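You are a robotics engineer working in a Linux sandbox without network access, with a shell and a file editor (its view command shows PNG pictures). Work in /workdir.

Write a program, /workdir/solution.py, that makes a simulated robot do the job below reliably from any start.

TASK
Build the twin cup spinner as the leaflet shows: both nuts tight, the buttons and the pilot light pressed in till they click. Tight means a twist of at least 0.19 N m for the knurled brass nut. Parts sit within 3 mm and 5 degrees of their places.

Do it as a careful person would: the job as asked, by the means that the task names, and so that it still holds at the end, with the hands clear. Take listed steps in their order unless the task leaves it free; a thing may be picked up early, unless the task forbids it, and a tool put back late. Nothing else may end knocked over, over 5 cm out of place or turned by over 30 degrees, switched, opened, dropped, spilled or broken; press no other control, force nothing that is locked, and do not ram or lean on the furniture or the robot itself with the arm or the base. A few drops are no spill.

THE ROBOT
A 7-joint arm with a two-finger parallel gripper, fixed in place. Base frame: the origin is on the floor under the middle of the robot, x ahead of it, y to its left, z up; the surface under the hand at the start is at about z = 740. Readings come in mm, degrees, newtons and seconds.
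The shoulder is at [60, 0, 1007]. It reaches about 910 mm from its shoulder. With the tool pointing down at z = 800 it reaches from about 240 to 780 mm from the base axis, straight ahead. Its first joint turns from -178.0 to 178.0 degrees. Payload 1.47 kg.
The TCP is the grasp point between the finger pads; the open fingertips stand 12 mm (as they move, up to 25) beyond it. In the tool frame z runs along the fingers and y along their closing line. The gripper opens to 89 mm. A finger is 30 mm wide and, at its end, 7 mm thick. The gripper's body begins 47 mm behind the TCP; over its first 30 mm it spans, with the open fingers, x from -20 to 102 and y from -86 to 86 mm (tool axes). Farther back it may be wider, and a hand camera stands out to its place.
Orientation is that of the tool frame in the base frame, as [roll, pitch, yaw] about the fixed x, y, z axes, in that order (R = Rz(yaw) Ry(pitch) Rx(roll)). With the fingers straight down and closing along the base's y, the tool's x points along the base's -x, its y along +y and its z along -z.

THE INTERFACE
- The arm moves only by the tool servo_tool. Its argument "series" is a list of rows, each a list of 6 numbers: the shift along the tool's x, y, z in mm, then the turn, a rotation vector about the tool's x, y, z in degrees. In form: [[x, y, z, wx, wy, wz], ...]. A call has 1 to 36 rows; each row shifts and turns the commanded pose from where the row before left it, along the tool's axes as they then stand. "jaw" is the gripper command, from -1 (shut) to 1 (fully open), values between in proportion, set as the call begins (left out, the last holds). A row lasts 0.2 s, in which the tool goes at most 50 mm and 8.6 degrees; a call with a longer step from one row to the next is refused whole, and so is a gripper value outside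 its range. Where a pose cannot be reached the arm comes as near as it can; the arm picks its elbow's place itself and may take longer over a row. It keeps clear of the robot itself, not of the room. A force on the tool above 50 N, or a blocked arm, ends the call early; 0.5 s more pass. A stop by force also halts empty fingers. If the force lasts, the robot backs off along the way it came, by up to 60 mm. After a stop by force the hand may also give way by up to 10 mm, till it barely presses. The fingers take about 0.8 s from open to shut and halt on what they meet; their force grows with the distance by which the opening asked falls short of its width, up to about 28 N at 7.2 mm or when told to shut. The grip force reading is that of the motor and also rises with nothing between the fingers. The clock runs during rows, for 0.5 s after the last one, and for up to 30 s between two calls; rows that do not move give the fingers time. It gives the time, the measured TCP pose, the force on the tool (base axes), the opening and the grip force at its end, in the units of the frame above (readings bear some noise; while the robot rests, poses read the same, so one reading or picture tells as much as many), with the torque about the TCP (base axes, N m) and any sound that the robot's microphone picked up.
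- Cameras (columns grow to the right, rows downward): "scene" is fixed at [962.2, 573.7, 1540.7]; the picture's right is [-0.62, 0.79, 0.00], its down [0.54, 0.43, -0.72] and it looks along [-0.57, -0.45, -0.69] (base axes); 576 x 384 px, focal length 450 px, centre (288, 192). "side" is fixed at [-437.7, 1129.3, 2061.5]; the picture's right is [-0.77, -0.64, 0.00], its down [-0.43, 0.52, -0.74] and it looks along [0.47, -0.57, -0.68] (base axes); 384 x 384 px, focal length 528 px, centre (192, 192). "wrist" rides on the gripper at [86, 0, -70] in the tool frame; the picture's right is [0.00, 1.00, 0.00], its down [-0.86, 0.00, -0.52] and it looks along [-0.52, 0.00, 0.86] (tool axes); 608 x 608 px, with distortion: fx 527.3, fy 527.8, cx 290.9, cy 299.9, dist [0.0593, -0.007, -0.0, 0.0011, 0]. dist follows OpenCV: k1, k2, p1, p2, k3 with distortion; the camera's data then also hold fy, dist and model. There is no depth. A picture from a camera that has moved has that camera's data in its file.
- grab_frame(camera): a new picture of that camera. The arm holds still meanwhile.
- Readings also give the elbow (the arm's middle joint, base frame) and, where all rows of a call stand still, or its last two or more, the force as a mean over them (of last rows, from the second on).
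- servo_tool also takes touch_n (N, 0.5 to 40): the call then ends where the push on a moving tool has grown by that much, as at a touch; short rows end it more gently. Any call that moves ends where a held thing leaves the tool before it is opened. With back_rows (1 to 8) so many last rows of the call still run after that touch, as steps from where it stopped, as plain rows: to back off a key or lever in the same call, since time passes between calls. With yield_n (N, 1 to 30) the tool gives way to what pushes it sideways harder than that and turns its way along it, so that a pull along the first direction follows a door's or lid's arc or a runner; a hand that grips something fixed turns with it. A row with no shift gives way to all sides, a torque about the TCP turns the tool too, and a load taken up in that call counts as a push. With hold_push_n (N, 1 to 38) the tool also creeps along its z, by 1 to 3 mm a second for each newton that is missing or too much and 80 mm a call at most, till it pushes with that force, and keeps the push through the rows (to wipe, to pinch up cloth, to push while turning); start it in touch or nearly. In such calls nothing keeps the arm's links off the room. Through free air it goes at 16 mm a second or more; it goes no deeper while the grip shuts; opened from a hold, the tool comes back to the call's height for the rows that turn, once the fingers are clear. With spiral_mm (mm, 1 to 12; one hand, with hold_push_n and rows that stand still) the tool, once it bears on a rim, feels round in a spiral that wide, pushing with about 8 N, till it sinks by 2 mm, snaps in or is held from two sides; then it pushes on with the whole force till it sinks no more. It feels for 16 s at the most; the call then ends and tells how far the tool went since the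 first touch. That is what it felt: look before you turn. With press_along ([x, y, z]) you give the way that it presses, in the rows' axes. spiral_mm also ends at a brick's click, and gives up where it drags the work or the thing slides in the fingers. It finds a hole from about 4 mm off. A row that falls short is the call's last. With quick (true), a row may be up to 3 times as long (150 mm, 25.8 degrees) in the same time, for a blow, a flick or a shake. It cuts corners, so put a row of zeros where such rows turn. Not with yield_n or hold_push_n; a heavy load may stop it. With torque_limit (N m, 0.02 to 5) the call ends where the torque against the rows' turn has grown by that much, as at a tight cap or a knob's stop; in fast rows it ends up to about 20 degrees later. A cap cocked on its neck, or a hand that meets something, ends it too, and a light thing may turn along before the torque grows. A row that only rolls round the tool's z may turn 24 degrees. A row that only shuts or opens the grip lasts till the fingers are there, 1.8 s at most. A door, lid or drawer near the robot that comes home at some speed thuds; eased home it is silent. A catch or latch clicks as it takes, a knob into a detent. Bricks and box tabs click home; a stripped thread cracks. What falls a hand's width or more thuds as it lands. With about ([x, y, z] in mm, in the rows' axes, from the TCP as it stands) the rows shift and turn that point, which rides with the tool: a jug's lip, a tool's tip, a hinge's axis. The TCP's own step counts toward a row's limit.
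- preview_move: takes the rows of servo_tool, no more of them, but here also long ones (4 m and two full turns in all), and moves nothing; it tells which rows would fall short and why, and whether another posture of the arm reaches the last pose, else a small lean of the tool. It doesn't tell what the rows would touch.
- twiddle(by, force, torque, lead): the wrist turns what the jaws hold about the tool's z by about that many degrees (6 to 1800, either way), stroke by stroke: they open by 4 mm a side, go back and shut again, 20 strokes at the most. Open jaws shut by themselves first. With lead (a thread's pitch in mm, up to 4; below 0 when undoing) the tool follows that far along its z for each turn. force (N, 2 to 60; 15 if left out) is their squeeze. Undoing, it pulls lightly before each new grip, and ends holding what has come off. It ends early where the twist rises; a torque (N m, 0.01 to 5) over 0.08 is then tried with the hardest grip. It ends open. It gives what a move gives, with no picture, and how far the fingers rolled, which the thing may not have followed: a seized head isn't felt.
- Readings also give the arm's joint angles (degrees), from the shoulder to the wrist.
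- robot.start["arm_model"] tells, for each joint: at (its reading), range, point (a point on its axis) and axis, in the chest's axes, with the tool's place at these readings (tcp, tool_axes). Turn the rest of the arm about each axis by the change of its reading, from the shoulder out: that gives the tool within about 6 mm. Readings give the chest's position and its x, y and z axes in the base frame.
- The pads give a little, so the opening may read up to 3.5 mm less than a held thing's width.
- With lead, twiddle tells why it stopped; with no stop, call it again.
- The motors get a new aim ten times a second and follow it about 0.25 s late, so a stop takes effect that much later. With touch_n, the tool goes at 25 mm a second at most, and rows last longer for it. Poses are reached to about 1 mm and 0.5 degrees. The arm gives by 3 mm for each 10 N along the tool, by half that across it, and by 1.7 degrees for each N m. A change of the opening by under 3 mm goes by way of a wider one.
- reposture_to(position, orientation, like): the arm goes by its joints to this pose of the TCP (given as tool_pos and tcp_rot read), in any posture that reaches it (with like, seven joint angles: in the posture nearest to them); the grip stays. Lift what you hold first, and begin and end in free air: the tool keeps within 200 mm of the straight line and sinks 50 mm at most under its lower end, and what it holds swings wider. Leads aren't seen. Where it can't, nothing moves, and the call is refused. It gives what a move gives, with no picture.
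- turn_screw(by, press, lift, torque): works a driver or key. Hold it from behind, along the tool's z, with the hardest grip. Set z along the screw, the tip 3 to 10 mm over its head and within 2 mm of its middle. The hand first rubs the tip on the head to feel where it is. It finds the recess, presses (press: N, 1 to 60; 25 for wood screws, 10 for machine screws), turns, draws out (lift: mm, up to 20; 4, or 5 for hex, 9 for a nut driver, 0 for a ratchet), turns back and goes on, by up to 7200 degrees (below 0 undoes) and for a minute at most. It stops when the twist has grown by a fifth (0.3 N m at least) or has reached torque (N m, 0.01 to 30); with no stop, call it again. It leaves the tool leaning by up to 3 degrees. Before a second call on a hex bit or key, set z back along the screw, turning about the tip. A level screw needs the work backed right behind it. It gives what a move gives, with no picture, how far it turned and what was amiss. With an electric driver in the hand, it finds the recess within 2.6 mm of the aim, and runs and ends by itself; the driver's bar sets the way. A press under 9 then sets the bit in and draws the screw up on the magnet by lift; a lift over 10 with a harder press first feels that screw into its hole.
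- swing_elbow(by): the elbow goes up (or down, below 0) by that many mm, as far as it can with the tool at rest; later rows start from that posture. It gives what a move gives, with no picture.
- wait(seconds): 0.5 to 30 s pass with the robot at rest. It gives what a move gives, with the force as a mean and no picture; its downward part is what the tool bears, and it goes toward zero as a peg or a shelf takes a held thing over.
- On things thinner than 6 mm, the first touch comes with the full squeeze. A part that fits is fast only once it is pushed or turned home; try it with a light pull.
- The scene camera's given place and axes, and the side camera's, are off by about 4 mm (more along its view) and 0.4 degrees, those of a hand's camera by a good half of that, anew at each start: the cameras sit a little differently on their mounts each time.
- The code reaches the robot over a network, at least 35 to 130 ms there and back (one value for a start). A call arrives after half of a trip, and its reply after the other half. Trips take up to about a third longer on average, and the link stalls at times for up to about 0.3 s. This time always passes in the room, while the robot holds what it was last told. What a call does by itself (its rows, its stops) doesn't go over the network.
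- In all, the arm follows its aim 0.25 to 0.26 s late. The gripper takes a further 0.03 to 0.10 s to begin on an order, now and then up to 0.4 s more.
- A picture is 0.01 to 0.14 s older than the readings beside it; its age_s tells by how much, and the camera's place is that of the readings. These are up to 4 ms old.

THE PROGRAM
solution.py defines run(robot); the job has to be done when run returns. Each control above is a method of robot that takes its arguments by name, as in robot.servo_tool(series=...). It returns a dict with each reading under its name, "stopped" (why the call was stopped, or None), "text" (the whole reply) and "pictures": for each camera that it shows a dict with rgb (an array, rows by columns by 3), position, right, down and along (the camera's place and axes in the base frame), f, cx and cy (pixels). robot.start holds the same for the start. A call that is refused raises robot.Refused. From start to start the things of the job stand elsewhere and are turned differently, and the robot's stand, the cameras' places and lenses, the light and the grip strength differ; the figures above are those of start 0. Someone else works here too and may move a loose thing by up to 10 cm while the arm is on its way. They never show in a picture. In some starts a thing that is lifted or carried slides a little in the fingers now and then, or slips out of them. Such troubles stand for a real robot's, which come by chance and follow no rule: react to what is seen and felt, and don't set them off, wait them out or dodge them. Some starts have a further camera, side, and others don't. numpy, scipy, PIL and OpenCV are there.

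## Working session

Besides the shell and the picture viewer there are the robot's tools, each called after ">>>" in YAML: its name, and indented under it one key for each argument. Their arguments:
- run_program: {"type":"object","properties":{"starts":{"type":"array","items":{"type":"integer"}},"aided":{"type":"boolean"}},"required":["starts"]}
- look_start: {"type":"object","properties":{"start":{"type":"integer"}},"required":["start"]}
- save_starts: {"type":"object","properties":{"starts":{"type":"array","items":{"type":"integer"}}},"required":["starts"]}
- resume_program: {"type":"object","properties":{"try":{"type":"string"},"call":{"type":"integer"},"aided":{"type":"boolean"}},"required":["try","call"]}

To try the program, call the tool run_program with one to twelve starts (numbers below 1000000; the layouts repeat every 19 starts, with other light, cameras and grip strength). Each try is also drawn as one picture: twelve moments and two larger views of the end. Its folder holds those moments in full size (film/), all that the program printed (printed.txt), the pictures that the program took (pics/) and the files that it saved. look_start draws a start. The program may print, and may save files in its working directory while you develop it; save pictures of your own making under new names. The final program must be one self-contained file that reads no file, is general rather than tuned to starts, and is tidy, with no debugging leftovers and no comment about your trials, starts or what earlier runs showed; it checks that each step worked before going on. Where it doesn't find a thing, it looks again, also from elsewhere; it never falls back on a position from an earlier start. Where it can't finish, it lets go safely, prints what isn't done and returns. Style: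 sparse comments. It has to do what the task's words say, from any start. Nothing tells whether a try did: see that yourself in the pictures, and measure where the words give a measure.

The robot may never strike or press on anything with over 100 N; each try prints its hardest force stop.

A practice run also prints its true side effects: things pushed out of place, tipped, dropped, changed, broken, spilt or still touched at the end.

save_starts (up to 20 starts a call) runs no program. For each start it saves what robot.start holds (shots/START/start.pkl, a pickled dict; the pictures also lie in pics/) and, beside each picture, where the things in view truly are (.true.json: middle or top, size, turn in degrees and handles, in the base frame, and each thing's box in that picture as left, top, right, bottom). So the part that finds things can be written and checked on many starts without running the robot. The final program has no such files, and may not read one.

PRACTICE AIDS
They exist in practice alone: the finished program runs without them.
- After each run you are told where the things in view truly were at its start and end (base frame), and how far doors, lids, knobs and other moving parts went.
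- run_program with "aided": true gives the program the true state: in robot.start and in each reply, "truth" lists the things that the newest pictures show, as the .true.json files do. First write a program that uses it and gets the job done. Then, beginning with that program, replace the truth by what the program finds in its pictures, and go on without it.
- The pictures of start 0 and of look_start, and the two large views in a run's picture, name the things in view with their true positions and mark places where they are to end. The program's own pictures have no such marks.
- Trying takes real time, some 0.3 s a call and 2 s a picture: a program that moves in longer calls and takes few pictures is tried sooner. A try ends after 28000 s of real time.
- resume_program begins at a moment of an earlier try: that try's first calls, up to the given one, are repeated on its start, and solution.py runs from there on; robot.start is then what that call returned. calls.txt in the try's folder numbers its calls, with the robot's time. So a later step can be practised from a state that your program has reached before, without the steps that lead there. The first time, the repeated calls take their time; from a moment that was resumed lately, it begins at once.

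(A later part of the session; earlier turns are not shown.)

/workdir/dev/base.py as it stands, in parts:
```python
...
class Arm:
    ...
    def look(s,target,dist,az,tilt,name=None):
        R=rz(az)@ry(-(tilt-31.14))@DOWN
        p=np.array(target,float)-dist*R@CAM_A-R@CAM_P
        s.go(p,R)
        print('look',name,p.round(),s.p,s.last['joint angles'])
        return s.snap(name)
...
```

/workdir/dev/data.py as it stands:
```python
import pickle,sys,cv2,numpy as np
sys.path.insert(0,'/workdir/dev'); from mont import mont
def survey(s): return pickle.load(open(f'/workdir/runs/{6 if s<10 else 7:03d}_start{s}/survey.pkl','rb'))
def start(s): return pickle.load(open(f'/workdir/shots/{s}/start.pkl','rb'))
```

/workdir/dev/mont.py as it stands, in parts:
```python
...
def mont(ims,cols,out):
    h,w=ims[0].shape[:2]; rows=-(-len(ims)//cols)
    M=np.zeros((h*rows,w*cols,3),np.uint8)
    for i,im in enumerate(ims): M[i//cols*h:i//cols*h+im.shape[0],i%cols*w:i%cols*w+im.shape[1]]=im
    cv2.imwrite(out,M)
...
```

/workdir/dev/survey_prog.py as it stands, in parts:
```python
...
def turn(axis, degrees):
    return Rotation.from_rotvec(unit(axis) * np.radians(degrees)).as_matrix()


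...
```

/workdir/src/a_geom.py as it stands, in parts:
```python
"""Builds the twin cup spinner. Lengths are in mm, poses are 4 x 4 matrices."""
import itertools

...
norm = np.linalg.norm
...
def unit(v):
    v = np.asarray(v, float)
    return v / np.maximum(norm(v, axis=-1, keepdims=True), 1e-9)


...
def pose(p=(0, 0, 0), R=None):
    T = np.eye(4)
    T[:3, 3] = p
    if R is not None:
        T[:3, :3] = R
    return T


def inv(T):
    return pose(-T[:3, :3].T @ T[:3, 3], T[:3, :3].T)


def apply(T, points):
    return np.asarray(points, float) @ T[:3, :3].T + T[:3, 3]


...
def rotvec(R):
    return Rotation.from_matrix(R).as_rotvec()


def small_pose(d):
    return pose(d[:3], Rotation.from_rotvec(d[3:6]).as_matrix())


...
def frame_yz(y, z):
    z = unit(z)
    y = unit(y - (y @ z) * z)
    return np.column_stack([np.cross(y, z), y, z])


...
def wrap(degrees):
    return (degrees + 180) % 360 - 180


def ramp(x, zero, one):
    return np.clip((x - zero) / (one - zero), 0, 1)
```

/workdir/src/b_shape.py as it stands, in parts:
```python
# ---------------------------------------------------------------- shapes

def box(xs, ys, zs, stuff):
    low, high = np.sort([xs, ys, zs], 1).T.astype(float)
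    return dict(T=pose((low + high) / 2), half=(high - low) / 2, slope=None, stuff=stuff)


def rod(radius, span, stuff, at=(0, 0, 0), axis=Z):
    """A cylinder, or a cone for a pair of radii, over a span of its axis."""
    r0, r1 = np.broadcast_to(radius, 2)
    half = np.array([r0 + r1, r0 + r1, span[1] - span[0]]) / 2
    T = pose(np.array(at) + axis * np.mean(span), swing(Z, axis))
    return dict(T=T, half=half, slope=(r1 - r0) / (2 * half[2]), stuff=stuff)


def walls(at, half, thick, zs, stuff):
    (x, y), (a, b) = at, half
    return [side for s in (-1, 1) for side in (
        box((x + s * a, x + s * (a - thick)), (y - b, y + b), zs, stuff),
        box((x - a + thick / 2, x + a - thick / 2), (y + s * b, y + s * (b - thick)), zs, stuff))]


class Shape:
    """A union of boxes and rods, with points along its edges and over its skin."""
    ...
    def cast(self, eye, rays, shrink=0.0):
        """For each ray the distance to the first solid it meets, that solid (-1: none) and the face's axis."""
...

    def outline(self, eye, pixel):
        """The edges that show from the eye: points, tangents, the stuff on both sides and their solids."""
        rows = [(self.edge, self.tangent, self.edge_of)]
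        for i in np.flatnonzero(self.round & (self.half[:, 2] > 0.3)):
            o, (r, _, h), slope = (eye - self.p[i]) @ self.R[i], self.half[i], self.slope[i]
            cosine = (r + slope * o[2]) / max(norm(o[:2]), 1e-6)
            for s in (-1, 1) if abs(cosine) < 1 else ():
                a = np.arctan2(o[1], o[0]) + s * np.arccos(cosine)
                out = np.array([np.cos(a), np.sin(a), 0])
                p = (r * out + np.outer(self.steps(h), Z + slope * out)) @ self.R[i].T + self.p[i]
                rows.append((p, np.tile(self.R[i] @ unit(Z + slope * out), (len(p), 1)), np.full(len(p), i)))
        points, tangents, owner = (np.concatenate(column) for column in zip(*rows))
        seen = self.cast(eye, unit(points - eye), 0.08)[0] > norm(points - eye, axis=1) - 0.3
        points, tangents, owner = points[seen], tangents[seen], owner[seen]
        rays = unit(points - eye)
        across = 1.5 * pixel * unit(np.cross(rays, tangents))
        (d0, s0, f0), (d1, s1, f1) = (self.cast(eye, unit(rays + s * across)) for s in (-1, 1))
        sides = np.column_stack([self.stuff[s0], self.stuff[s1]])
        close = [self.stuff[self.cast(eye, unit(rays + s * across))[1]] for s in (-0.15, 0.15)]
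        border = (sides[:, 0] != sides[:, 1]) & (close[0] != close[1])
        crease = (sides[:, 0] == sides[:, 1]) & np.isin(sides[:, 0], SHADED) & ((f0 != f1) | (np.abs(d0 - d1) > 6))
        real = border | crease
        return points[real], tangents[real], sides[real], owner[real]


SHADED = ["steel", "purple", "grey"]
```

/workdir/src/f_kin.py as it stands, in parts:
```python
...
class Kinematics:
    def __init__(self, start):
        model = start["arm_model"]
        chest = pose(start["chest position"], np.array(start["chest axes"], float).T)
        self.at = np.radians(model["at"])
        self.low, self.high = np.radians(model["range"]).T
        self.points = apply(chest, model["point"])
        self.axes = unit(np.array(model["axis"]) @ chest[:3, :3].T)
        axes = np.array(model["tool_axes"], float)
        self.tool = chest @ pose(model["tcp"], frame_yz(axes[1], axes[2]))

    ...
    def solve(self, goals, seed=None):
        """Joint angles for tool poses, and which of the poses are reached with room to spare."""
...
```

View /workdir/pics/m1.png

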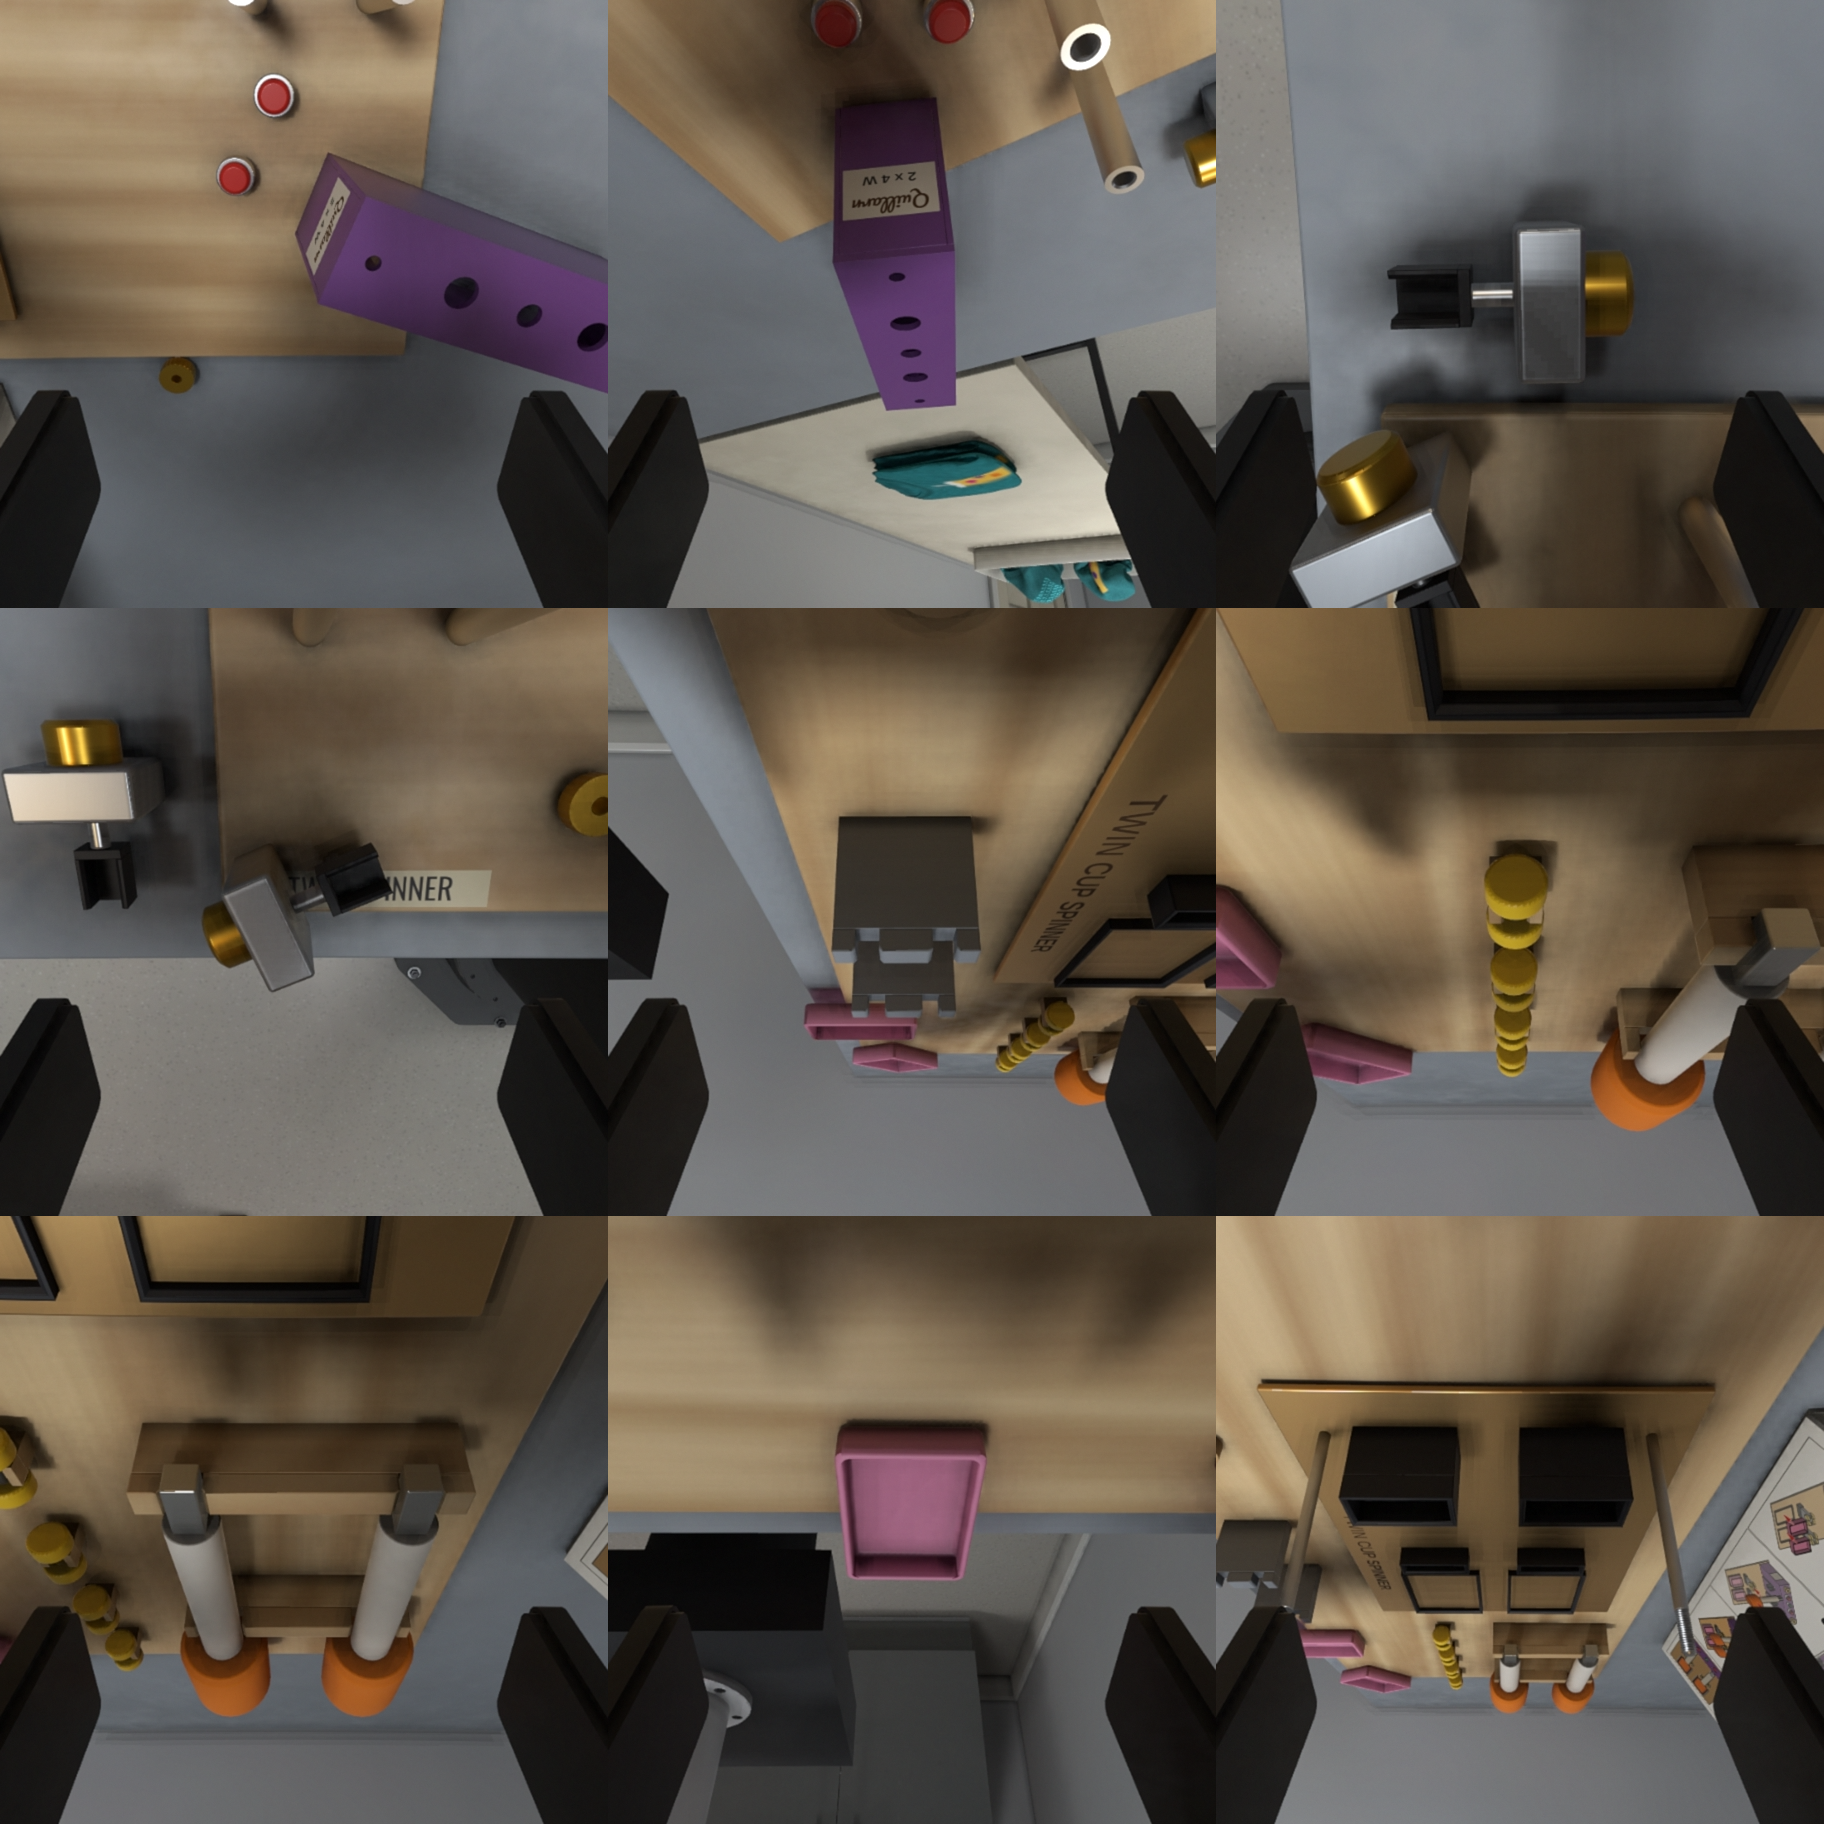

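```bash
cd /workdir && python3 - <<'E'
s=open('src/b_shape.py').read()
s=s.replace('''

SHADED = ["steel", "purple", "grey"]

''','''
''')
s=s.replace('''# ---------------------------------------------------------------- shapes
''','''# ---------------------------------------------------------------- shapes

SHADED = ["steel", "purple", "grey", "pink"]

''')
s=s.replace('''    def outline(self, eye, pixel):''','''    def hides(self, eye, points, shrink=0.08):
        return self.cast(eye, unit(points - eye), shrink)[0] < norm(points - eye, axis=1) - 0.3

    def outline(self, eye, pixel):''')
s=s.replace('''seen = self.cast(eye, unit(points - eye), 0.08)[0] > norm(points - eye, axis=1) - 0.3''','''seen = ~self.hides(eye, points)''')
open('src/b_shape.py','w').write(s)
E
cat > src/c_parts.py <<'E'
# ---------------------------------------------------------------- models
# The work frame lies on the board under the plate, with x away from the robot and y toward the motors.

TABLE, PLATE_TOP, STUD_TOP = -12.0, 6.0, 118.0
SIDES = (-1, 1)

PLATE = Shape([box((-105, 105), (-137, 155), (0, PLATE_TOP), "plate")] + [solid for s in SIDES for solid in (
    *walls((42 * s, 118), (26.3, 13.3), 2.5, (PLATE_TOP, 49), "black"),
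    *walls((42 * s, -12), (24.4, 8.3), 2.7, (PLATE_TOP, 20), "black"),
    *walls((42 * s, -86), (30.7, 43.8), 2.7, (PLATE_TOP, 11), "black"),
    box((17 * s, 67 * s), (106, 130), (PLATE_TOP, 37), "black"),
    rod(3, (PLATE_TOP, STUD_TOP), "steel", at=(84 * s, 124, 0)))], 5)

RACKS = Shape([box((-3, 113), ys, (0, 33), "wood") for ys in ((-198, -184), (-312, -298))]
              + [box((-64, -46), (y - 5, y + 5), (0, 17), "wood") for y in (-195, -255, -315, -375)]
              + [rod(r, (0, 8), "wood", at=(-155, y, 0)) for r, y in ((11, 110), (13, 170), (13, 230))], 8)

FURNITURE = Shape([box((-200, 140), (-421, 421), (TABLE, 0), "wood")]
                  + [box((172 + 15 * k, 430), (-310, 190), (TABLE, 15 + 23 * k), "card") for k in range(13)], 60)

MOTOR = Shape([box((-24, -4), (-23, 23), (-26, 26), "steel"),
               rod(13.7, (-38, -24), "brass", at=(0, 0, 4), axis=X),
               rod(3.5, (-4, 11.4), "steel", at=(0, 0, 2), axis=X),
               box((11.4, 15.4), (-9.4, 9.4), (-7.2, 8), "black"),
               box((11.4, 37.5), (-9.4, 9.4), (-7.2, -4.5), "black")]
              + [box((11.4, 37.5), (6.7 * s, 9.4 * s), (-7.2, 8), "black") for s in SIDES], 3)

TUBE = Shape([rod(7, (-47, 47), "steel")] + [rod(4.3, (47 * s - 0.05, 47 * s + 0.05), "hole") for s in SIDES], 3.5)

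HOOD = Shape([box((-26.5, 26.5), (-100, 100), (46, 49), "purple"),
              box((-26.5, -23.5), (-100, 100), (-49, 49), "purple"),
              box((23.5, 26.5), (-100, 100), (18, 49), "purple"),
              box((-21, 21), (-100.05, -99.95), (5, 33), "label")]
             + [box((23.5, 26.5), ys, (-49, 49), "purple") for ys in ((-100, -49), (-35, 35), (49, 100))]
             + [box((-26.5, 26.5), (97 * s, 100 * s), (-49, 49), "purple") for s in SIDES]
             + [rod(r, (48.95, 49.05), "hole", at=(0, y, 0))
                for r, y in ((3.6, -84), (8.1, -38), (6.1, 0), (8.1, 38), (3.6, 84))], 6)

NUT = Shape([rod(12.6, (-3, 7), "brass"), rod(7, (-7, -3), "brass")]
            + [rod(3.5, (7 * s - 0.05, 7 * s + 0.05), "hole") for s in SIDES], 2)

BUTTON = Shape([rod(7.6, (-11, -3.6), "black"), rod(10.5, (-3.6, 5.3), "steel"),
                rod(8.8, (5.3, 8.7), "red"), rod((8.8, 7.4), (8.7, 10.5), "red")], 1.8)

PILOT = Shape([rod(5.5, (-11, -3.1), "black"), rod(8.5, (-3.1, 5.5), "steel"),
               rod(6.4, (5.5, 9.1), "green"), rod((6.4, 4.3), (9.1, 11.2), "green")], 1.5)

POST = Shape([box((-5, 5), (-21, 21), (-23, 16), "grey")]
             + [box((-5, 5), ys, (-23, 23), "grey") for ys in ((-21, -14.5), (-7.5, 7.5), (14.5, 21))], 2.3)

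ROLLER = Shape([rod(3, (-6, 6), "steel"), rod(9, (6, 13.4), "yellow"), rod(9, (-13.4, -6), "yellow")], 1.8)

PAN = Shape([box((-40, 40), (-27, 27), (-8, -5), "pink"), *walls((0, 0), (40, 27), 3, (-8, 8), "pink")], 4)

FOAM_ARM = Shape([box((-5.9, 5.9), (-5.9, 5.9), (-105, -80), "steel"), rod(10.9, (-80, 34.4), "white"),
                  rod(23.8, (34.4, 94.2), "orange"), rod((23.8, 18.7), (94.2, 105), "orange")], 3.5)


def fingertip(width):
    """How far the fingertips stand beyond the TCP."""
    return np.sqrt(55 ** 2 - (width / 2 - 8.9) ** 2) - 29.9


@functools.lru_cache(None)
def fingers(width):
    h, t = width / 2, fingertip(width)
    return Shape([solid for s in SIDES for solid in (
        box((-15, 15), (s * h, s * (h + 7)), (t - 39, t), "black"),
        box((-11, 11), (s * h, s * (h + 13)), (t - 39, t - 15), "black"),
        box((-17, 17), (s * (h + 2), s * (h + 19)), (t - 56, t - 38), "black"),
        box((-19, 19), (s * (h + 2), s * (h + 35)), (-48, t - 55), "black"))], 4)


PALM = Shape([box((-22, 104), (-86, 86), (-77, -47), "black"), box((-45, 125), (-86, 86), (-180, -77), "black")], 9)


E
sed -i 's/^import itertools/import functools\nimport itertools/' src/a_geom.py
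cat > src/d_see.py <<'E'
# ---------------------------------------------------------------- pictures

# stuff: hue, half its range, least chroma
TINTS = {"red": (8, 21, 0.45), "pink": (-24, 13, 0.28), "purple": (-54, 17, 0.28), "green": (150, 35, 0.35),
         "orange": (55, 15, 0.85), "yellow": (80, 12, 0.7), "brass": (74, 18, 0.62)}
WOOD = np.array([180, 153, 118])


def likeness(stuff, rgb):
    """How much colours look like a stuff, from 0 to 1; None for a stuff with no colour of its own."""
    if stuff not in TINTS and stuff not in ("black", "grey", "white"):
        return None
    logs = np.log(rgb + 4)
    a, b = logs[..., 0] - logs[..., 1], logs[..., 1] - logs[..., 2]
    chroma, light = np.hypot(a, b), rgb[..., 1]
    if stuff in TINTS:
        hue, half, least = TINTS[stuff]
        off = np.abs(wrap(np.degrees(np.arctan2(b, a)) - hue))
        return ramp(off, half + 4, half - 4) * ramp(chroma, 0.8 * least, 1.2 * least)
    if stuff == "black":
        return ramp(light, 75, 40) * ramp(chroma, 0.7, 0.45)
    return ramp(chroma, 0.36, 0.22) * (ramp(light, 50, 100) if stuff == "white" else ramp(light, 190, 150))


def sample(image, uv):
    flat = np.ascontiguousarray(uv, np.float32).reshape(-1, uv.shape[-2], 2)
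    out = cv2.remap(image, flat, None, cv2.INTER_LINEAR, borderMode=cv2.BORDER_REPLICATE)
    return out.reshape(uv.shape[:-1] + image.shape[2:])


class Camera:
    """What is known of the wrist camera: its mount, its colour gains and the work frame that it looks at."""

    def __init__(self, picture, tool):
        self.mount = inv(tool) @ pose(picture["position"], frame_yz(np.array(picture["down"]), picture["along"]))
        self.gain = np.ones(3, np.float32)
        self.work = np.eye(4)


class View:
    def __init__(self, picture, camera, hand, width):
        self.rgb, self.camera, self.hand, self.fingers = picture["rgb"], camera, hand, fingers(round(width))
        self.focal = np.array([picture["f"], picture.get("fy", picture["f"])])
        self.centre = np.array([picture["cx"], picture["cy"]])
        self.dist = np.array(picture.get("dist", np.zeros(5)), float)
        self.size = np.array(self.rgb.shape[1::-1])
        self.smooth = cv2.GaussianBlur(self.rgb.astype(np.float32), (0, 0), 0.7)

    @property
    def tool(self):
        return inv(self.camera.work) @ self.hand

    @property
    def T(self):
        return self.tool @ self.camera.mount

    @property
    def eye(self):
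        return self.T[:3, 3]

    def colours(self, uv):
        return sample(self.smooth, uv) * self.camera.gain

    def project(self, points):
        local = apply(inv(self.T), points)
        depth = np.maximum(local[..., 2], 5)
        x, y = np.clip(local[..., 0] / depth, -1.5, 1.5), np.clip(local[..., 1] / depth, -1.5, 1.5)
        k1, k2, p1, p2, k3 = self.dist
        r2 = x * x + y * y
        radial = 1 + r2 * (k1 + r2 * (k2 + r2 * k3))
        return np.stack([x * radial + 2 * p1 * x * y + p2 * (r2 + 2 * x * x),
                         y * radial + 2 * p2 * x * y + p1 * (r2 + 2 * y * y)], -1) * self.focal + self.centre

    def rays(self, uv):
        K = np.array([[self.focal[0], 0, self.centre[0]], [0, self.focal[1], self.centre[1]], [0, 0, 1]])
        xy = cv2.undistortPoints(np.array(uv, float).reshape(-1, 1, 2), K, self.dist)[:, 0]
        return unit(np.column_stack([xy, np.ones(len(xy))])) @ self.T[:3, :3].T

    def at_height(self, uv, z):
        rays = self.rays(uv)
        return self.eye + rays * ((z - self.eye[2]) / np.minimum(rays[:, 2], -0.05))[:, None]

    def shows(self, points, others=()):
        """Which points lie in the picture, hidden neither by the fingers nor by other shapes."""
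        uv, eye = self.project(points), self.eye
        seen = ((uv > 3) & (uv < self.size - 4)).all(1)
        if not seen.any():
            return seen
        middle = points[seen].mean(0)
        ray, spread = unit(middle - eye), norm(points[seen] - middle, axis=1).max()
        for shape, T in [(self.fingers, self.tool), *others]:
            if seen.any() and norm(np.cross(T[:3, 3] - eye, ray)) < shape.radius + spread:
                back = inv(T)
                shrink = -0.3 if shape is self.fingers else 0.8
                seen[seen] = ~shape.hides(apply(back, eye), apply(back, points[seen]), shrink)
        return seen


def match(shape, T, view, reach, others):
    """Seeks the shape's edges across their run: points, pixels, normals, offsets, worth and sureness."""
    points, tangents, sides, _ = shape.outline(apply(inv(T), view.eye), 1 / view.focal[0])
    seen = view.shows(apply(T, points), others)
    if seen.sum() < 4:
        return None
    points, tangents, sides = points[seen], tangents[seen], sides[seen]
    uv = view.project(apply(T, points))
    along = unit(view.project(apply(T, points + 0.1 * tangents)) - uv)
    normal = along[:, ::-1] * (-1, 1)
    steps = np.arange(-reach - 2.5, reach + 2.6, 0.5)
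    lines = uv[:, None] + steps[:, None] * normal[:, None]
    left, middle, right = view.colours(np.array([lines + k * along[:, None] for k in (-1.5, 0, 1.5)]))
    profile, steps = (left + middle + right) / 3, steps[4:-4]
    slope = profile[:, 5:-3] - profile[:, 3:-5]
    steep = norm(slope, axis=2)
    sure = (steep - 0.5 * norm((right - left)[:, 4:-4], axis=2) - 1) / (profile[:, 4:-4, 1] + 40)
    sure = np.maximum(sure, 0) / (np.abs(sure) + 0.04)
    sure[:, 1:-1] *= (steep[:, 1:-1] >= steep[:, 2:]) & (steep[:, 1:-1] > steep[:, :-2])
    sure[:, [0, -1]] = 0
    dark = np.isin(sides, ("black", "hole"))
    sure[slope.sum(2) * (1.0 * dark[:, :1] - dark[:, 1:]) < 0] *= 0.2
    border = sides[:, 0] != sides[:, 1]
    for stuff in set(sides[border].flat):
        rows = border & (sides == stuff).any(1)
        like = likeness(stuff, profile[rows])
        if like is not None:
            first = sides[rows, :1] == stuff
            inner, outer = np.where(first, like[:, :-8], like[:, 8:]), np.where(first, like[:, 8:], like[:, :-8])
            trust = 0.75 if stuff in TINTS else 0.4
            outer *= ~(sides[rows] == "hole").any(1, keepdims=True) * (1 if stuff in TINTS else 0.3)
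            sure[rows] *= (1 - trust * (1 - inner)) * (1 - 0.8 * trust * outer)
    row, k = np.arange(len(uv)), (sure * np.exp(-(steps / reach) ** 2)).argmax(1).clip(1, len(steps) - 2)
    a, b, c = steep[row, k - 1], steep[row, k], steep[row, k + 1]
    offset = steps[k] + np.clip(0.25 * (a - c) / np.minimum(a - 2 * b + c, -1e-6), -0.25, 0.25)
    return points, uv + offset[:, None] * normal, normal, offset, np.where(border, 1, 0.5), sure[row, k]


def fit(shape, T, views, slack, reaches=(6, 3, 2), others=(), axes=np.eye(3), mount_slack=(1e-4, 1e-4), prior=None):
    """Lays the shape's edges on the pictures; slack is how far it may be off along and about the axes."""
    camera, prior = views[0].camera, T if prior is None else prior
    slack = np.r_[slack, np.repeat(mount_slack, 3)] * np.tile(np.repeat([1, np.pi / 180], 3), 2)
    mount = camera.mount
    for reach in reaches:
        found = [(view, match(shape, T, view, reach, others)) for view in views]
        for _ in range(3):
            moved = inv(mount) @ camera.mount
            H = np.diag(slack ** -2.0)
            g = H @ np.r_[(T[:3, 3] - prior[:3, 3]) @ axes, rotvec(T[:3, :3] @ prior[:3, :3].T) @ axes,
                          moved[:3, 3], rotvec(moved[:3, :3])]
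            for view, edges in found:
                if edges is None:
                    continue
                points, pixels, normal, _, worth, sure = edges
                C, points = view.T, apply(T, points)
                miss = ((view.project(points) - pixels) * normal).sum(1)
                local = apply(inv(C), points)
                pull = np.column_stack([normal, -(normal * local[:, :2]).sum(1) / local[:, 2]])
                pull *= view.focal[0] / local[:, 2:]
                force = pull @ C[:3, :3].T
                J = np.hstack([force @ axes, np.cross(points - T[:3, 3], force) @ axes, -pull, -np.cross(local, pull)])
                scale = max(0.7, reach / 2.5)
                weight = worth * sure / (scale ** 2 + miss ** 2) / 3
                H += J.T @ (J * weight[:, None])
                g += J.T @ (weight * miss)
            step = -np.linalg.solve(H, g)
            T = pose(T[:3, 3] + axes @ step[:3], Rotation.from_rotvec(axes @ step[3:6]).as_matrix() @ T[:3, :3])
            if mount_slack[0] > 0.01:
                camera.mount = camera.mount @ small_pose(step[6:])
    return T


def facing(shape, T, view):
    """The skin that faces the camera: points, their stuff and how large they look."""
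    eye = apply(inv(T), view.eye)
    area = (unit(eye - shape.skin) * shape.normal).sum(1)
    front = area > 0.15
    front[front] = ~shape.hides(eye, shape.skin[front])
    return apply(T, shape.skin[front]), shape.stuff[shape.skin_of[front]], area[front] * (1.6 * shape.pitch) ** 2


def colouring(shape, colours, stuffs, area):
    """For each stuff, how much of its skin has a fitting colour, and how much shows."""
    tally = {}
    for stuff in set(stuffs):
        rows = stuffs == stuff
        like = likeness(stuff, colours[rows])
        if like is None:
            foreign = [likeness(other, colours[rows]) for other in set(shape.stuff) & set(TINTS)]
            if stuff == "hole" or not foreign:
                continue
            like = 1 - 0.6 * np.max(foreign, 0)
        tally[stuff] = np.array([like @ area[rows], area[rows].sum()])
    return tally


def blend(tallies):
    sums = [sum(tally.get(stuff, 0) for tally in tallies) for stuff in set().union(*tallies)]
    return np.average([good / total for good, total in sums], weights=[total ** 0.5 for _, total in sums]) if sums else 1.0


def agreement(shape, T, views, others=(), reach=2):
    """How well the pictures bear out a pose, from 0 to 1."""
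    hits, total, tallies = 0.0, 3.0, []
    for view in views:
        edges = match(shape, T, view, reach, others)
        if edges is None:
            continue
        offset, worth, sure = edges[3:]
        hits += worth @ (np.minimum(1, 1.5 * sure) * np.exp(-(1.2 * offset / reach) ** 2))
        total += worth.sum()
        points, stuffs, area = facing(shape, T, view)
        seen = view.shows(points, others)
        if seen.any():
            tallies.append(colouring(shape, view.colours(view.project(points[seen])), stuffs[seen], area[seen]))
    return hits / total * blend(tallies)


E
cat > dev/h.py <<'E'
import time,glob,os
exec(open('/workdir/dev/data.py').read())
for f in sorted(glob.glob('/workdir/src/*.py')): exec(compile(open(f).read(),f,'exec'))
np.set_printoptions(precision=2,suppress=True,linewidth=160)
def toolpose(r): return pose(r['tool_pos'],Rotation.from_euler('xyz',r['tcp_rot'],degrees=True).as_matrix())
def show(T): return np.r_[T[:3,3],Rotation.from_matrix(T[:3,:3]).as_euler('xyz',degrees=True)].round(2)
def load(s,cal=True):
    st=start(s); d=survey(s); cam=Camera(st['pictures']['wrist'],toolpose(st)); cam.work=d['W']@pose([-10,0,752])
    vs=[View(v['pic'],cam,pose(v['p'],v['R']),88.5) for v in d['views']]
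    f=f'/workdir/dev/cal/{s}.pkl'
    if cal and os.path.exists(f): cam.__dict__.update(pickle.load(open(f,'rb')))
    return cam,vs,d
def overlay(items,v,size=450,full=False,pad=12):
    uvs=[v.project(apply(T,sh.outline(apply(inv(T),v.eye),1/v.focal[0])[0])) for sh,T in items]
    uv=np.vstack(uvs); uv=uv[((uv>0)&(uv<607)).all(1)]
    if full or len(uv)<2: c=np.array([304,304.]); h=304
    else: c=(uv.min(0)+uv.max(0))/2; h=(uv.max(0)-uv.min(0)).max()/2+pad
    k=size/2/h
    im=cv2.warpAffine((255*(v.rgb[:,:,::-1]/255)**.75).astype(np.uint8),np.array([[k,0,k*(h-c[0])],[0,k,k*(h-c[1])]]),(size,size),flags=cv2.INTER_CUBIC)
    for u in (uv-c+h)*k: cv2.circle(im,tuple((u*16).astype(int)),14,(255,255,0),-1,cv2.LINE_AA,4)
    return im
E
mkdir -p dev/cal; cat > dev/t1.py <<'E'
exec(open('/workdir/dev/h.py').read())
for s in range(19):
    cam,vs,d=load(s,False); t=time.time(); m0=cam.mount.copy()
    use=[vs[i] for i in (1,2,3,6,7)]
    T=fit(PLATE,np.eye(4),use,[5,5,.3,.01,.01,2],(10,5,3,2,2),mount_slack=(3,.5))
    cam.work=cam.work@T
    g=np.array([[x,y,0] for x in range(-190,131,10) for y in range(-410,411,10) if abs(x)>115 or y<-150 or y>170],float)
    c=np.vstack([v.colours(v.project(g[k])) for v in vs for k in [v.shows(g)] if k.any()])
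    l=np.log(c+4); ab=np.median(l[:,:2]-l[:,1:],0); G=np.median(c[:,1])+4; med=np.array([G*np.exp(ab[0]),G,G*np.exp(-ab[1])])-4
    cam.gain=(WOOD/med).astype(np.float32)
    print(s,show(T),show(inv(m0)@cam.mount),round(agreement(PLATE,np.eye(4),use),2),med.round(),round(time.time()-t,1))
    pickle.dump(cam.__dict__,open(f'/workdir/dev/cal/{s}.pkl','wb'))
E
python3 dev/t1.py
```

```text
0 [ 0.31 -0.33 -0.12  0.    0.   -0.05] [-1.66  0.79  0.25 -0.19  0.1   0.16] 0.52 [147. 125.  97.] 0.8
1 [ 0.39 -0.09  0.27 -0.   -0.   -0.01] [-0.37 -1.45 -2.08  0.    0.07 -0.08] 0.54 [132. 107.  81.] 0.9
2 [-0.24 -0.78 -0.    0.   -0.   -0.09] [ 0.85  1.78 -0.59 -0.24 -0.28 -0.05] 0.49 [146. 124.  95.] 0.9
3 [ 0.27  0.13 -0.08  0.   -0.   -0.02] [-1.34  1.42 -6.39 -0.   -0.23  0.03] 0.5 [129. 106.  78.] 0.9
4 [ 0.93 -0.83 -0.02  0.   -0.   -0.11] [ 1.08 -2.32 -1.88  0.05 -0.07 -0.08] 0.6 [143. 118.  89.] 0.9
5 [ 0.08 -0.35  0.05  0.   -0.    0.02] [ 0.29 -2.19 -2.21 -0.11 -0.21  0.04] 0.45 [189. 159. 123.] 0.9
6 [ 0.29 -0.88 -0.01  0.   -0.   -0.11] [ 0.39  1.86 -0.49 -0.   -0.03  0.19] 0.57 [143. 121.  94.] 0.9
7 [ 1.28  3.27 -0.03  0.   -0.    0.24] [-3.14 -3.14 -2.93 -0.09 -0.06 -0.07] 0.4 [135. 115.  90.] 0.9
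8 [ 0.57 -1.26 -0.09 -0.   -0.   -0.14] [-0.17  2.15  0.45  0.08 -0.15  0.15] 0.55 [126. 101.  77.] 0.9
9 [-0.46  2.46 -0.03  0.   -0.    0.19] [-2.77 -0.9  -2.85  0.06  0.16 -0.05] 0.46 [146. 122.  96.] 0.9
10 [ 1.07  1.68  0.01  0.   -0.    0.09] [ 0.45 -2.4   0.    0.04 -0.13 -0.37] 0.5 [137. 110.  80.] 0.9
11 [ 0.53 -0.63 -0.08  0.   -0.   -0.07] [-0.72  0.59 -8.38  0.14 -0.04  0.04] 0.59 [130. 113.  91.] 0.9
12 [ 0.15  1.73  0.03  0.   -0.    0.14] [-0.72  0.65  0.74 -0.12  0.16 -0.22] 0.57 [138. 115.  89.] 0.8
13 [ 1.09  2.13  0.    0.   -0.    0.16] [-2.36  0.09  0.37 -0.13  0.23 -0.01] 0.67 [121. 107.  86.] 0.9
14 [ 0.29 -1.69 -0.01  0.   -0.   -0.17] [-1.18 -2.21 -1.23  0.18 -0.14  0.15] 0.41 [122. 107.  85.] 0.8
15 [-0.18 -0.01 -0.01  0.   -0.    0.04] [-2.71 -1.71 -1.75 -0.01  0.06 -0.09] 0.49 [136. 112.  86.] 0.8
16 [ 0.69 -0.1   0.29  0.   -0.    0.01] [ 2.47 -1.67 -1.88  0.16  0.39  0.12] 0.57 [129. 106.  80.] 0.8
17 [ 0.72 -0.21  0.03  0.   -0.   -0.08] [ 1.31  2.12  2.07  0.07  0.01 -0.1 ] 0.53 [135. 113.  86.] 0.8
18 [ 0.09 -0.7  -0.34 -0.   -0.   -0.1 ] [-0.85 -1.41 -0.31  0.15  0.21  0.05] 0.55 [123. 105.  78.] 0.8
```

```bash
cd /workdir && cat > dev/t2.py <<'E'
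exec(open('/workdir/dev/h.py').read())
ims=[]
for s,i in((7,7),(14,7),(4,7)):
    cam,vs,d=load(s); v=vs[i]
    H=pose([10,218,49],turn(Z,-90))
    ims.append(overlay([(PLATE,np.eye(4)),(v.fingers,v.tool),(HOOD,H)],v,608,True))
for s,i in((4,8),(4,6),(10,6)):
    cam,vs,d=load(s); v=vs[i]; im=v.rgb[:,:,::-1].copy()
    for u in v.project(np.vstack([FURNITURE.edge,RACKS.edge])): cv2.circle(im,tuple(u.astype(int)),1,(255,255,0),-1)
    ims.append(im)
mont(ims,3,'pics/m1.png')
E
python3 dev/t2.py
```

```text
(no output)
```

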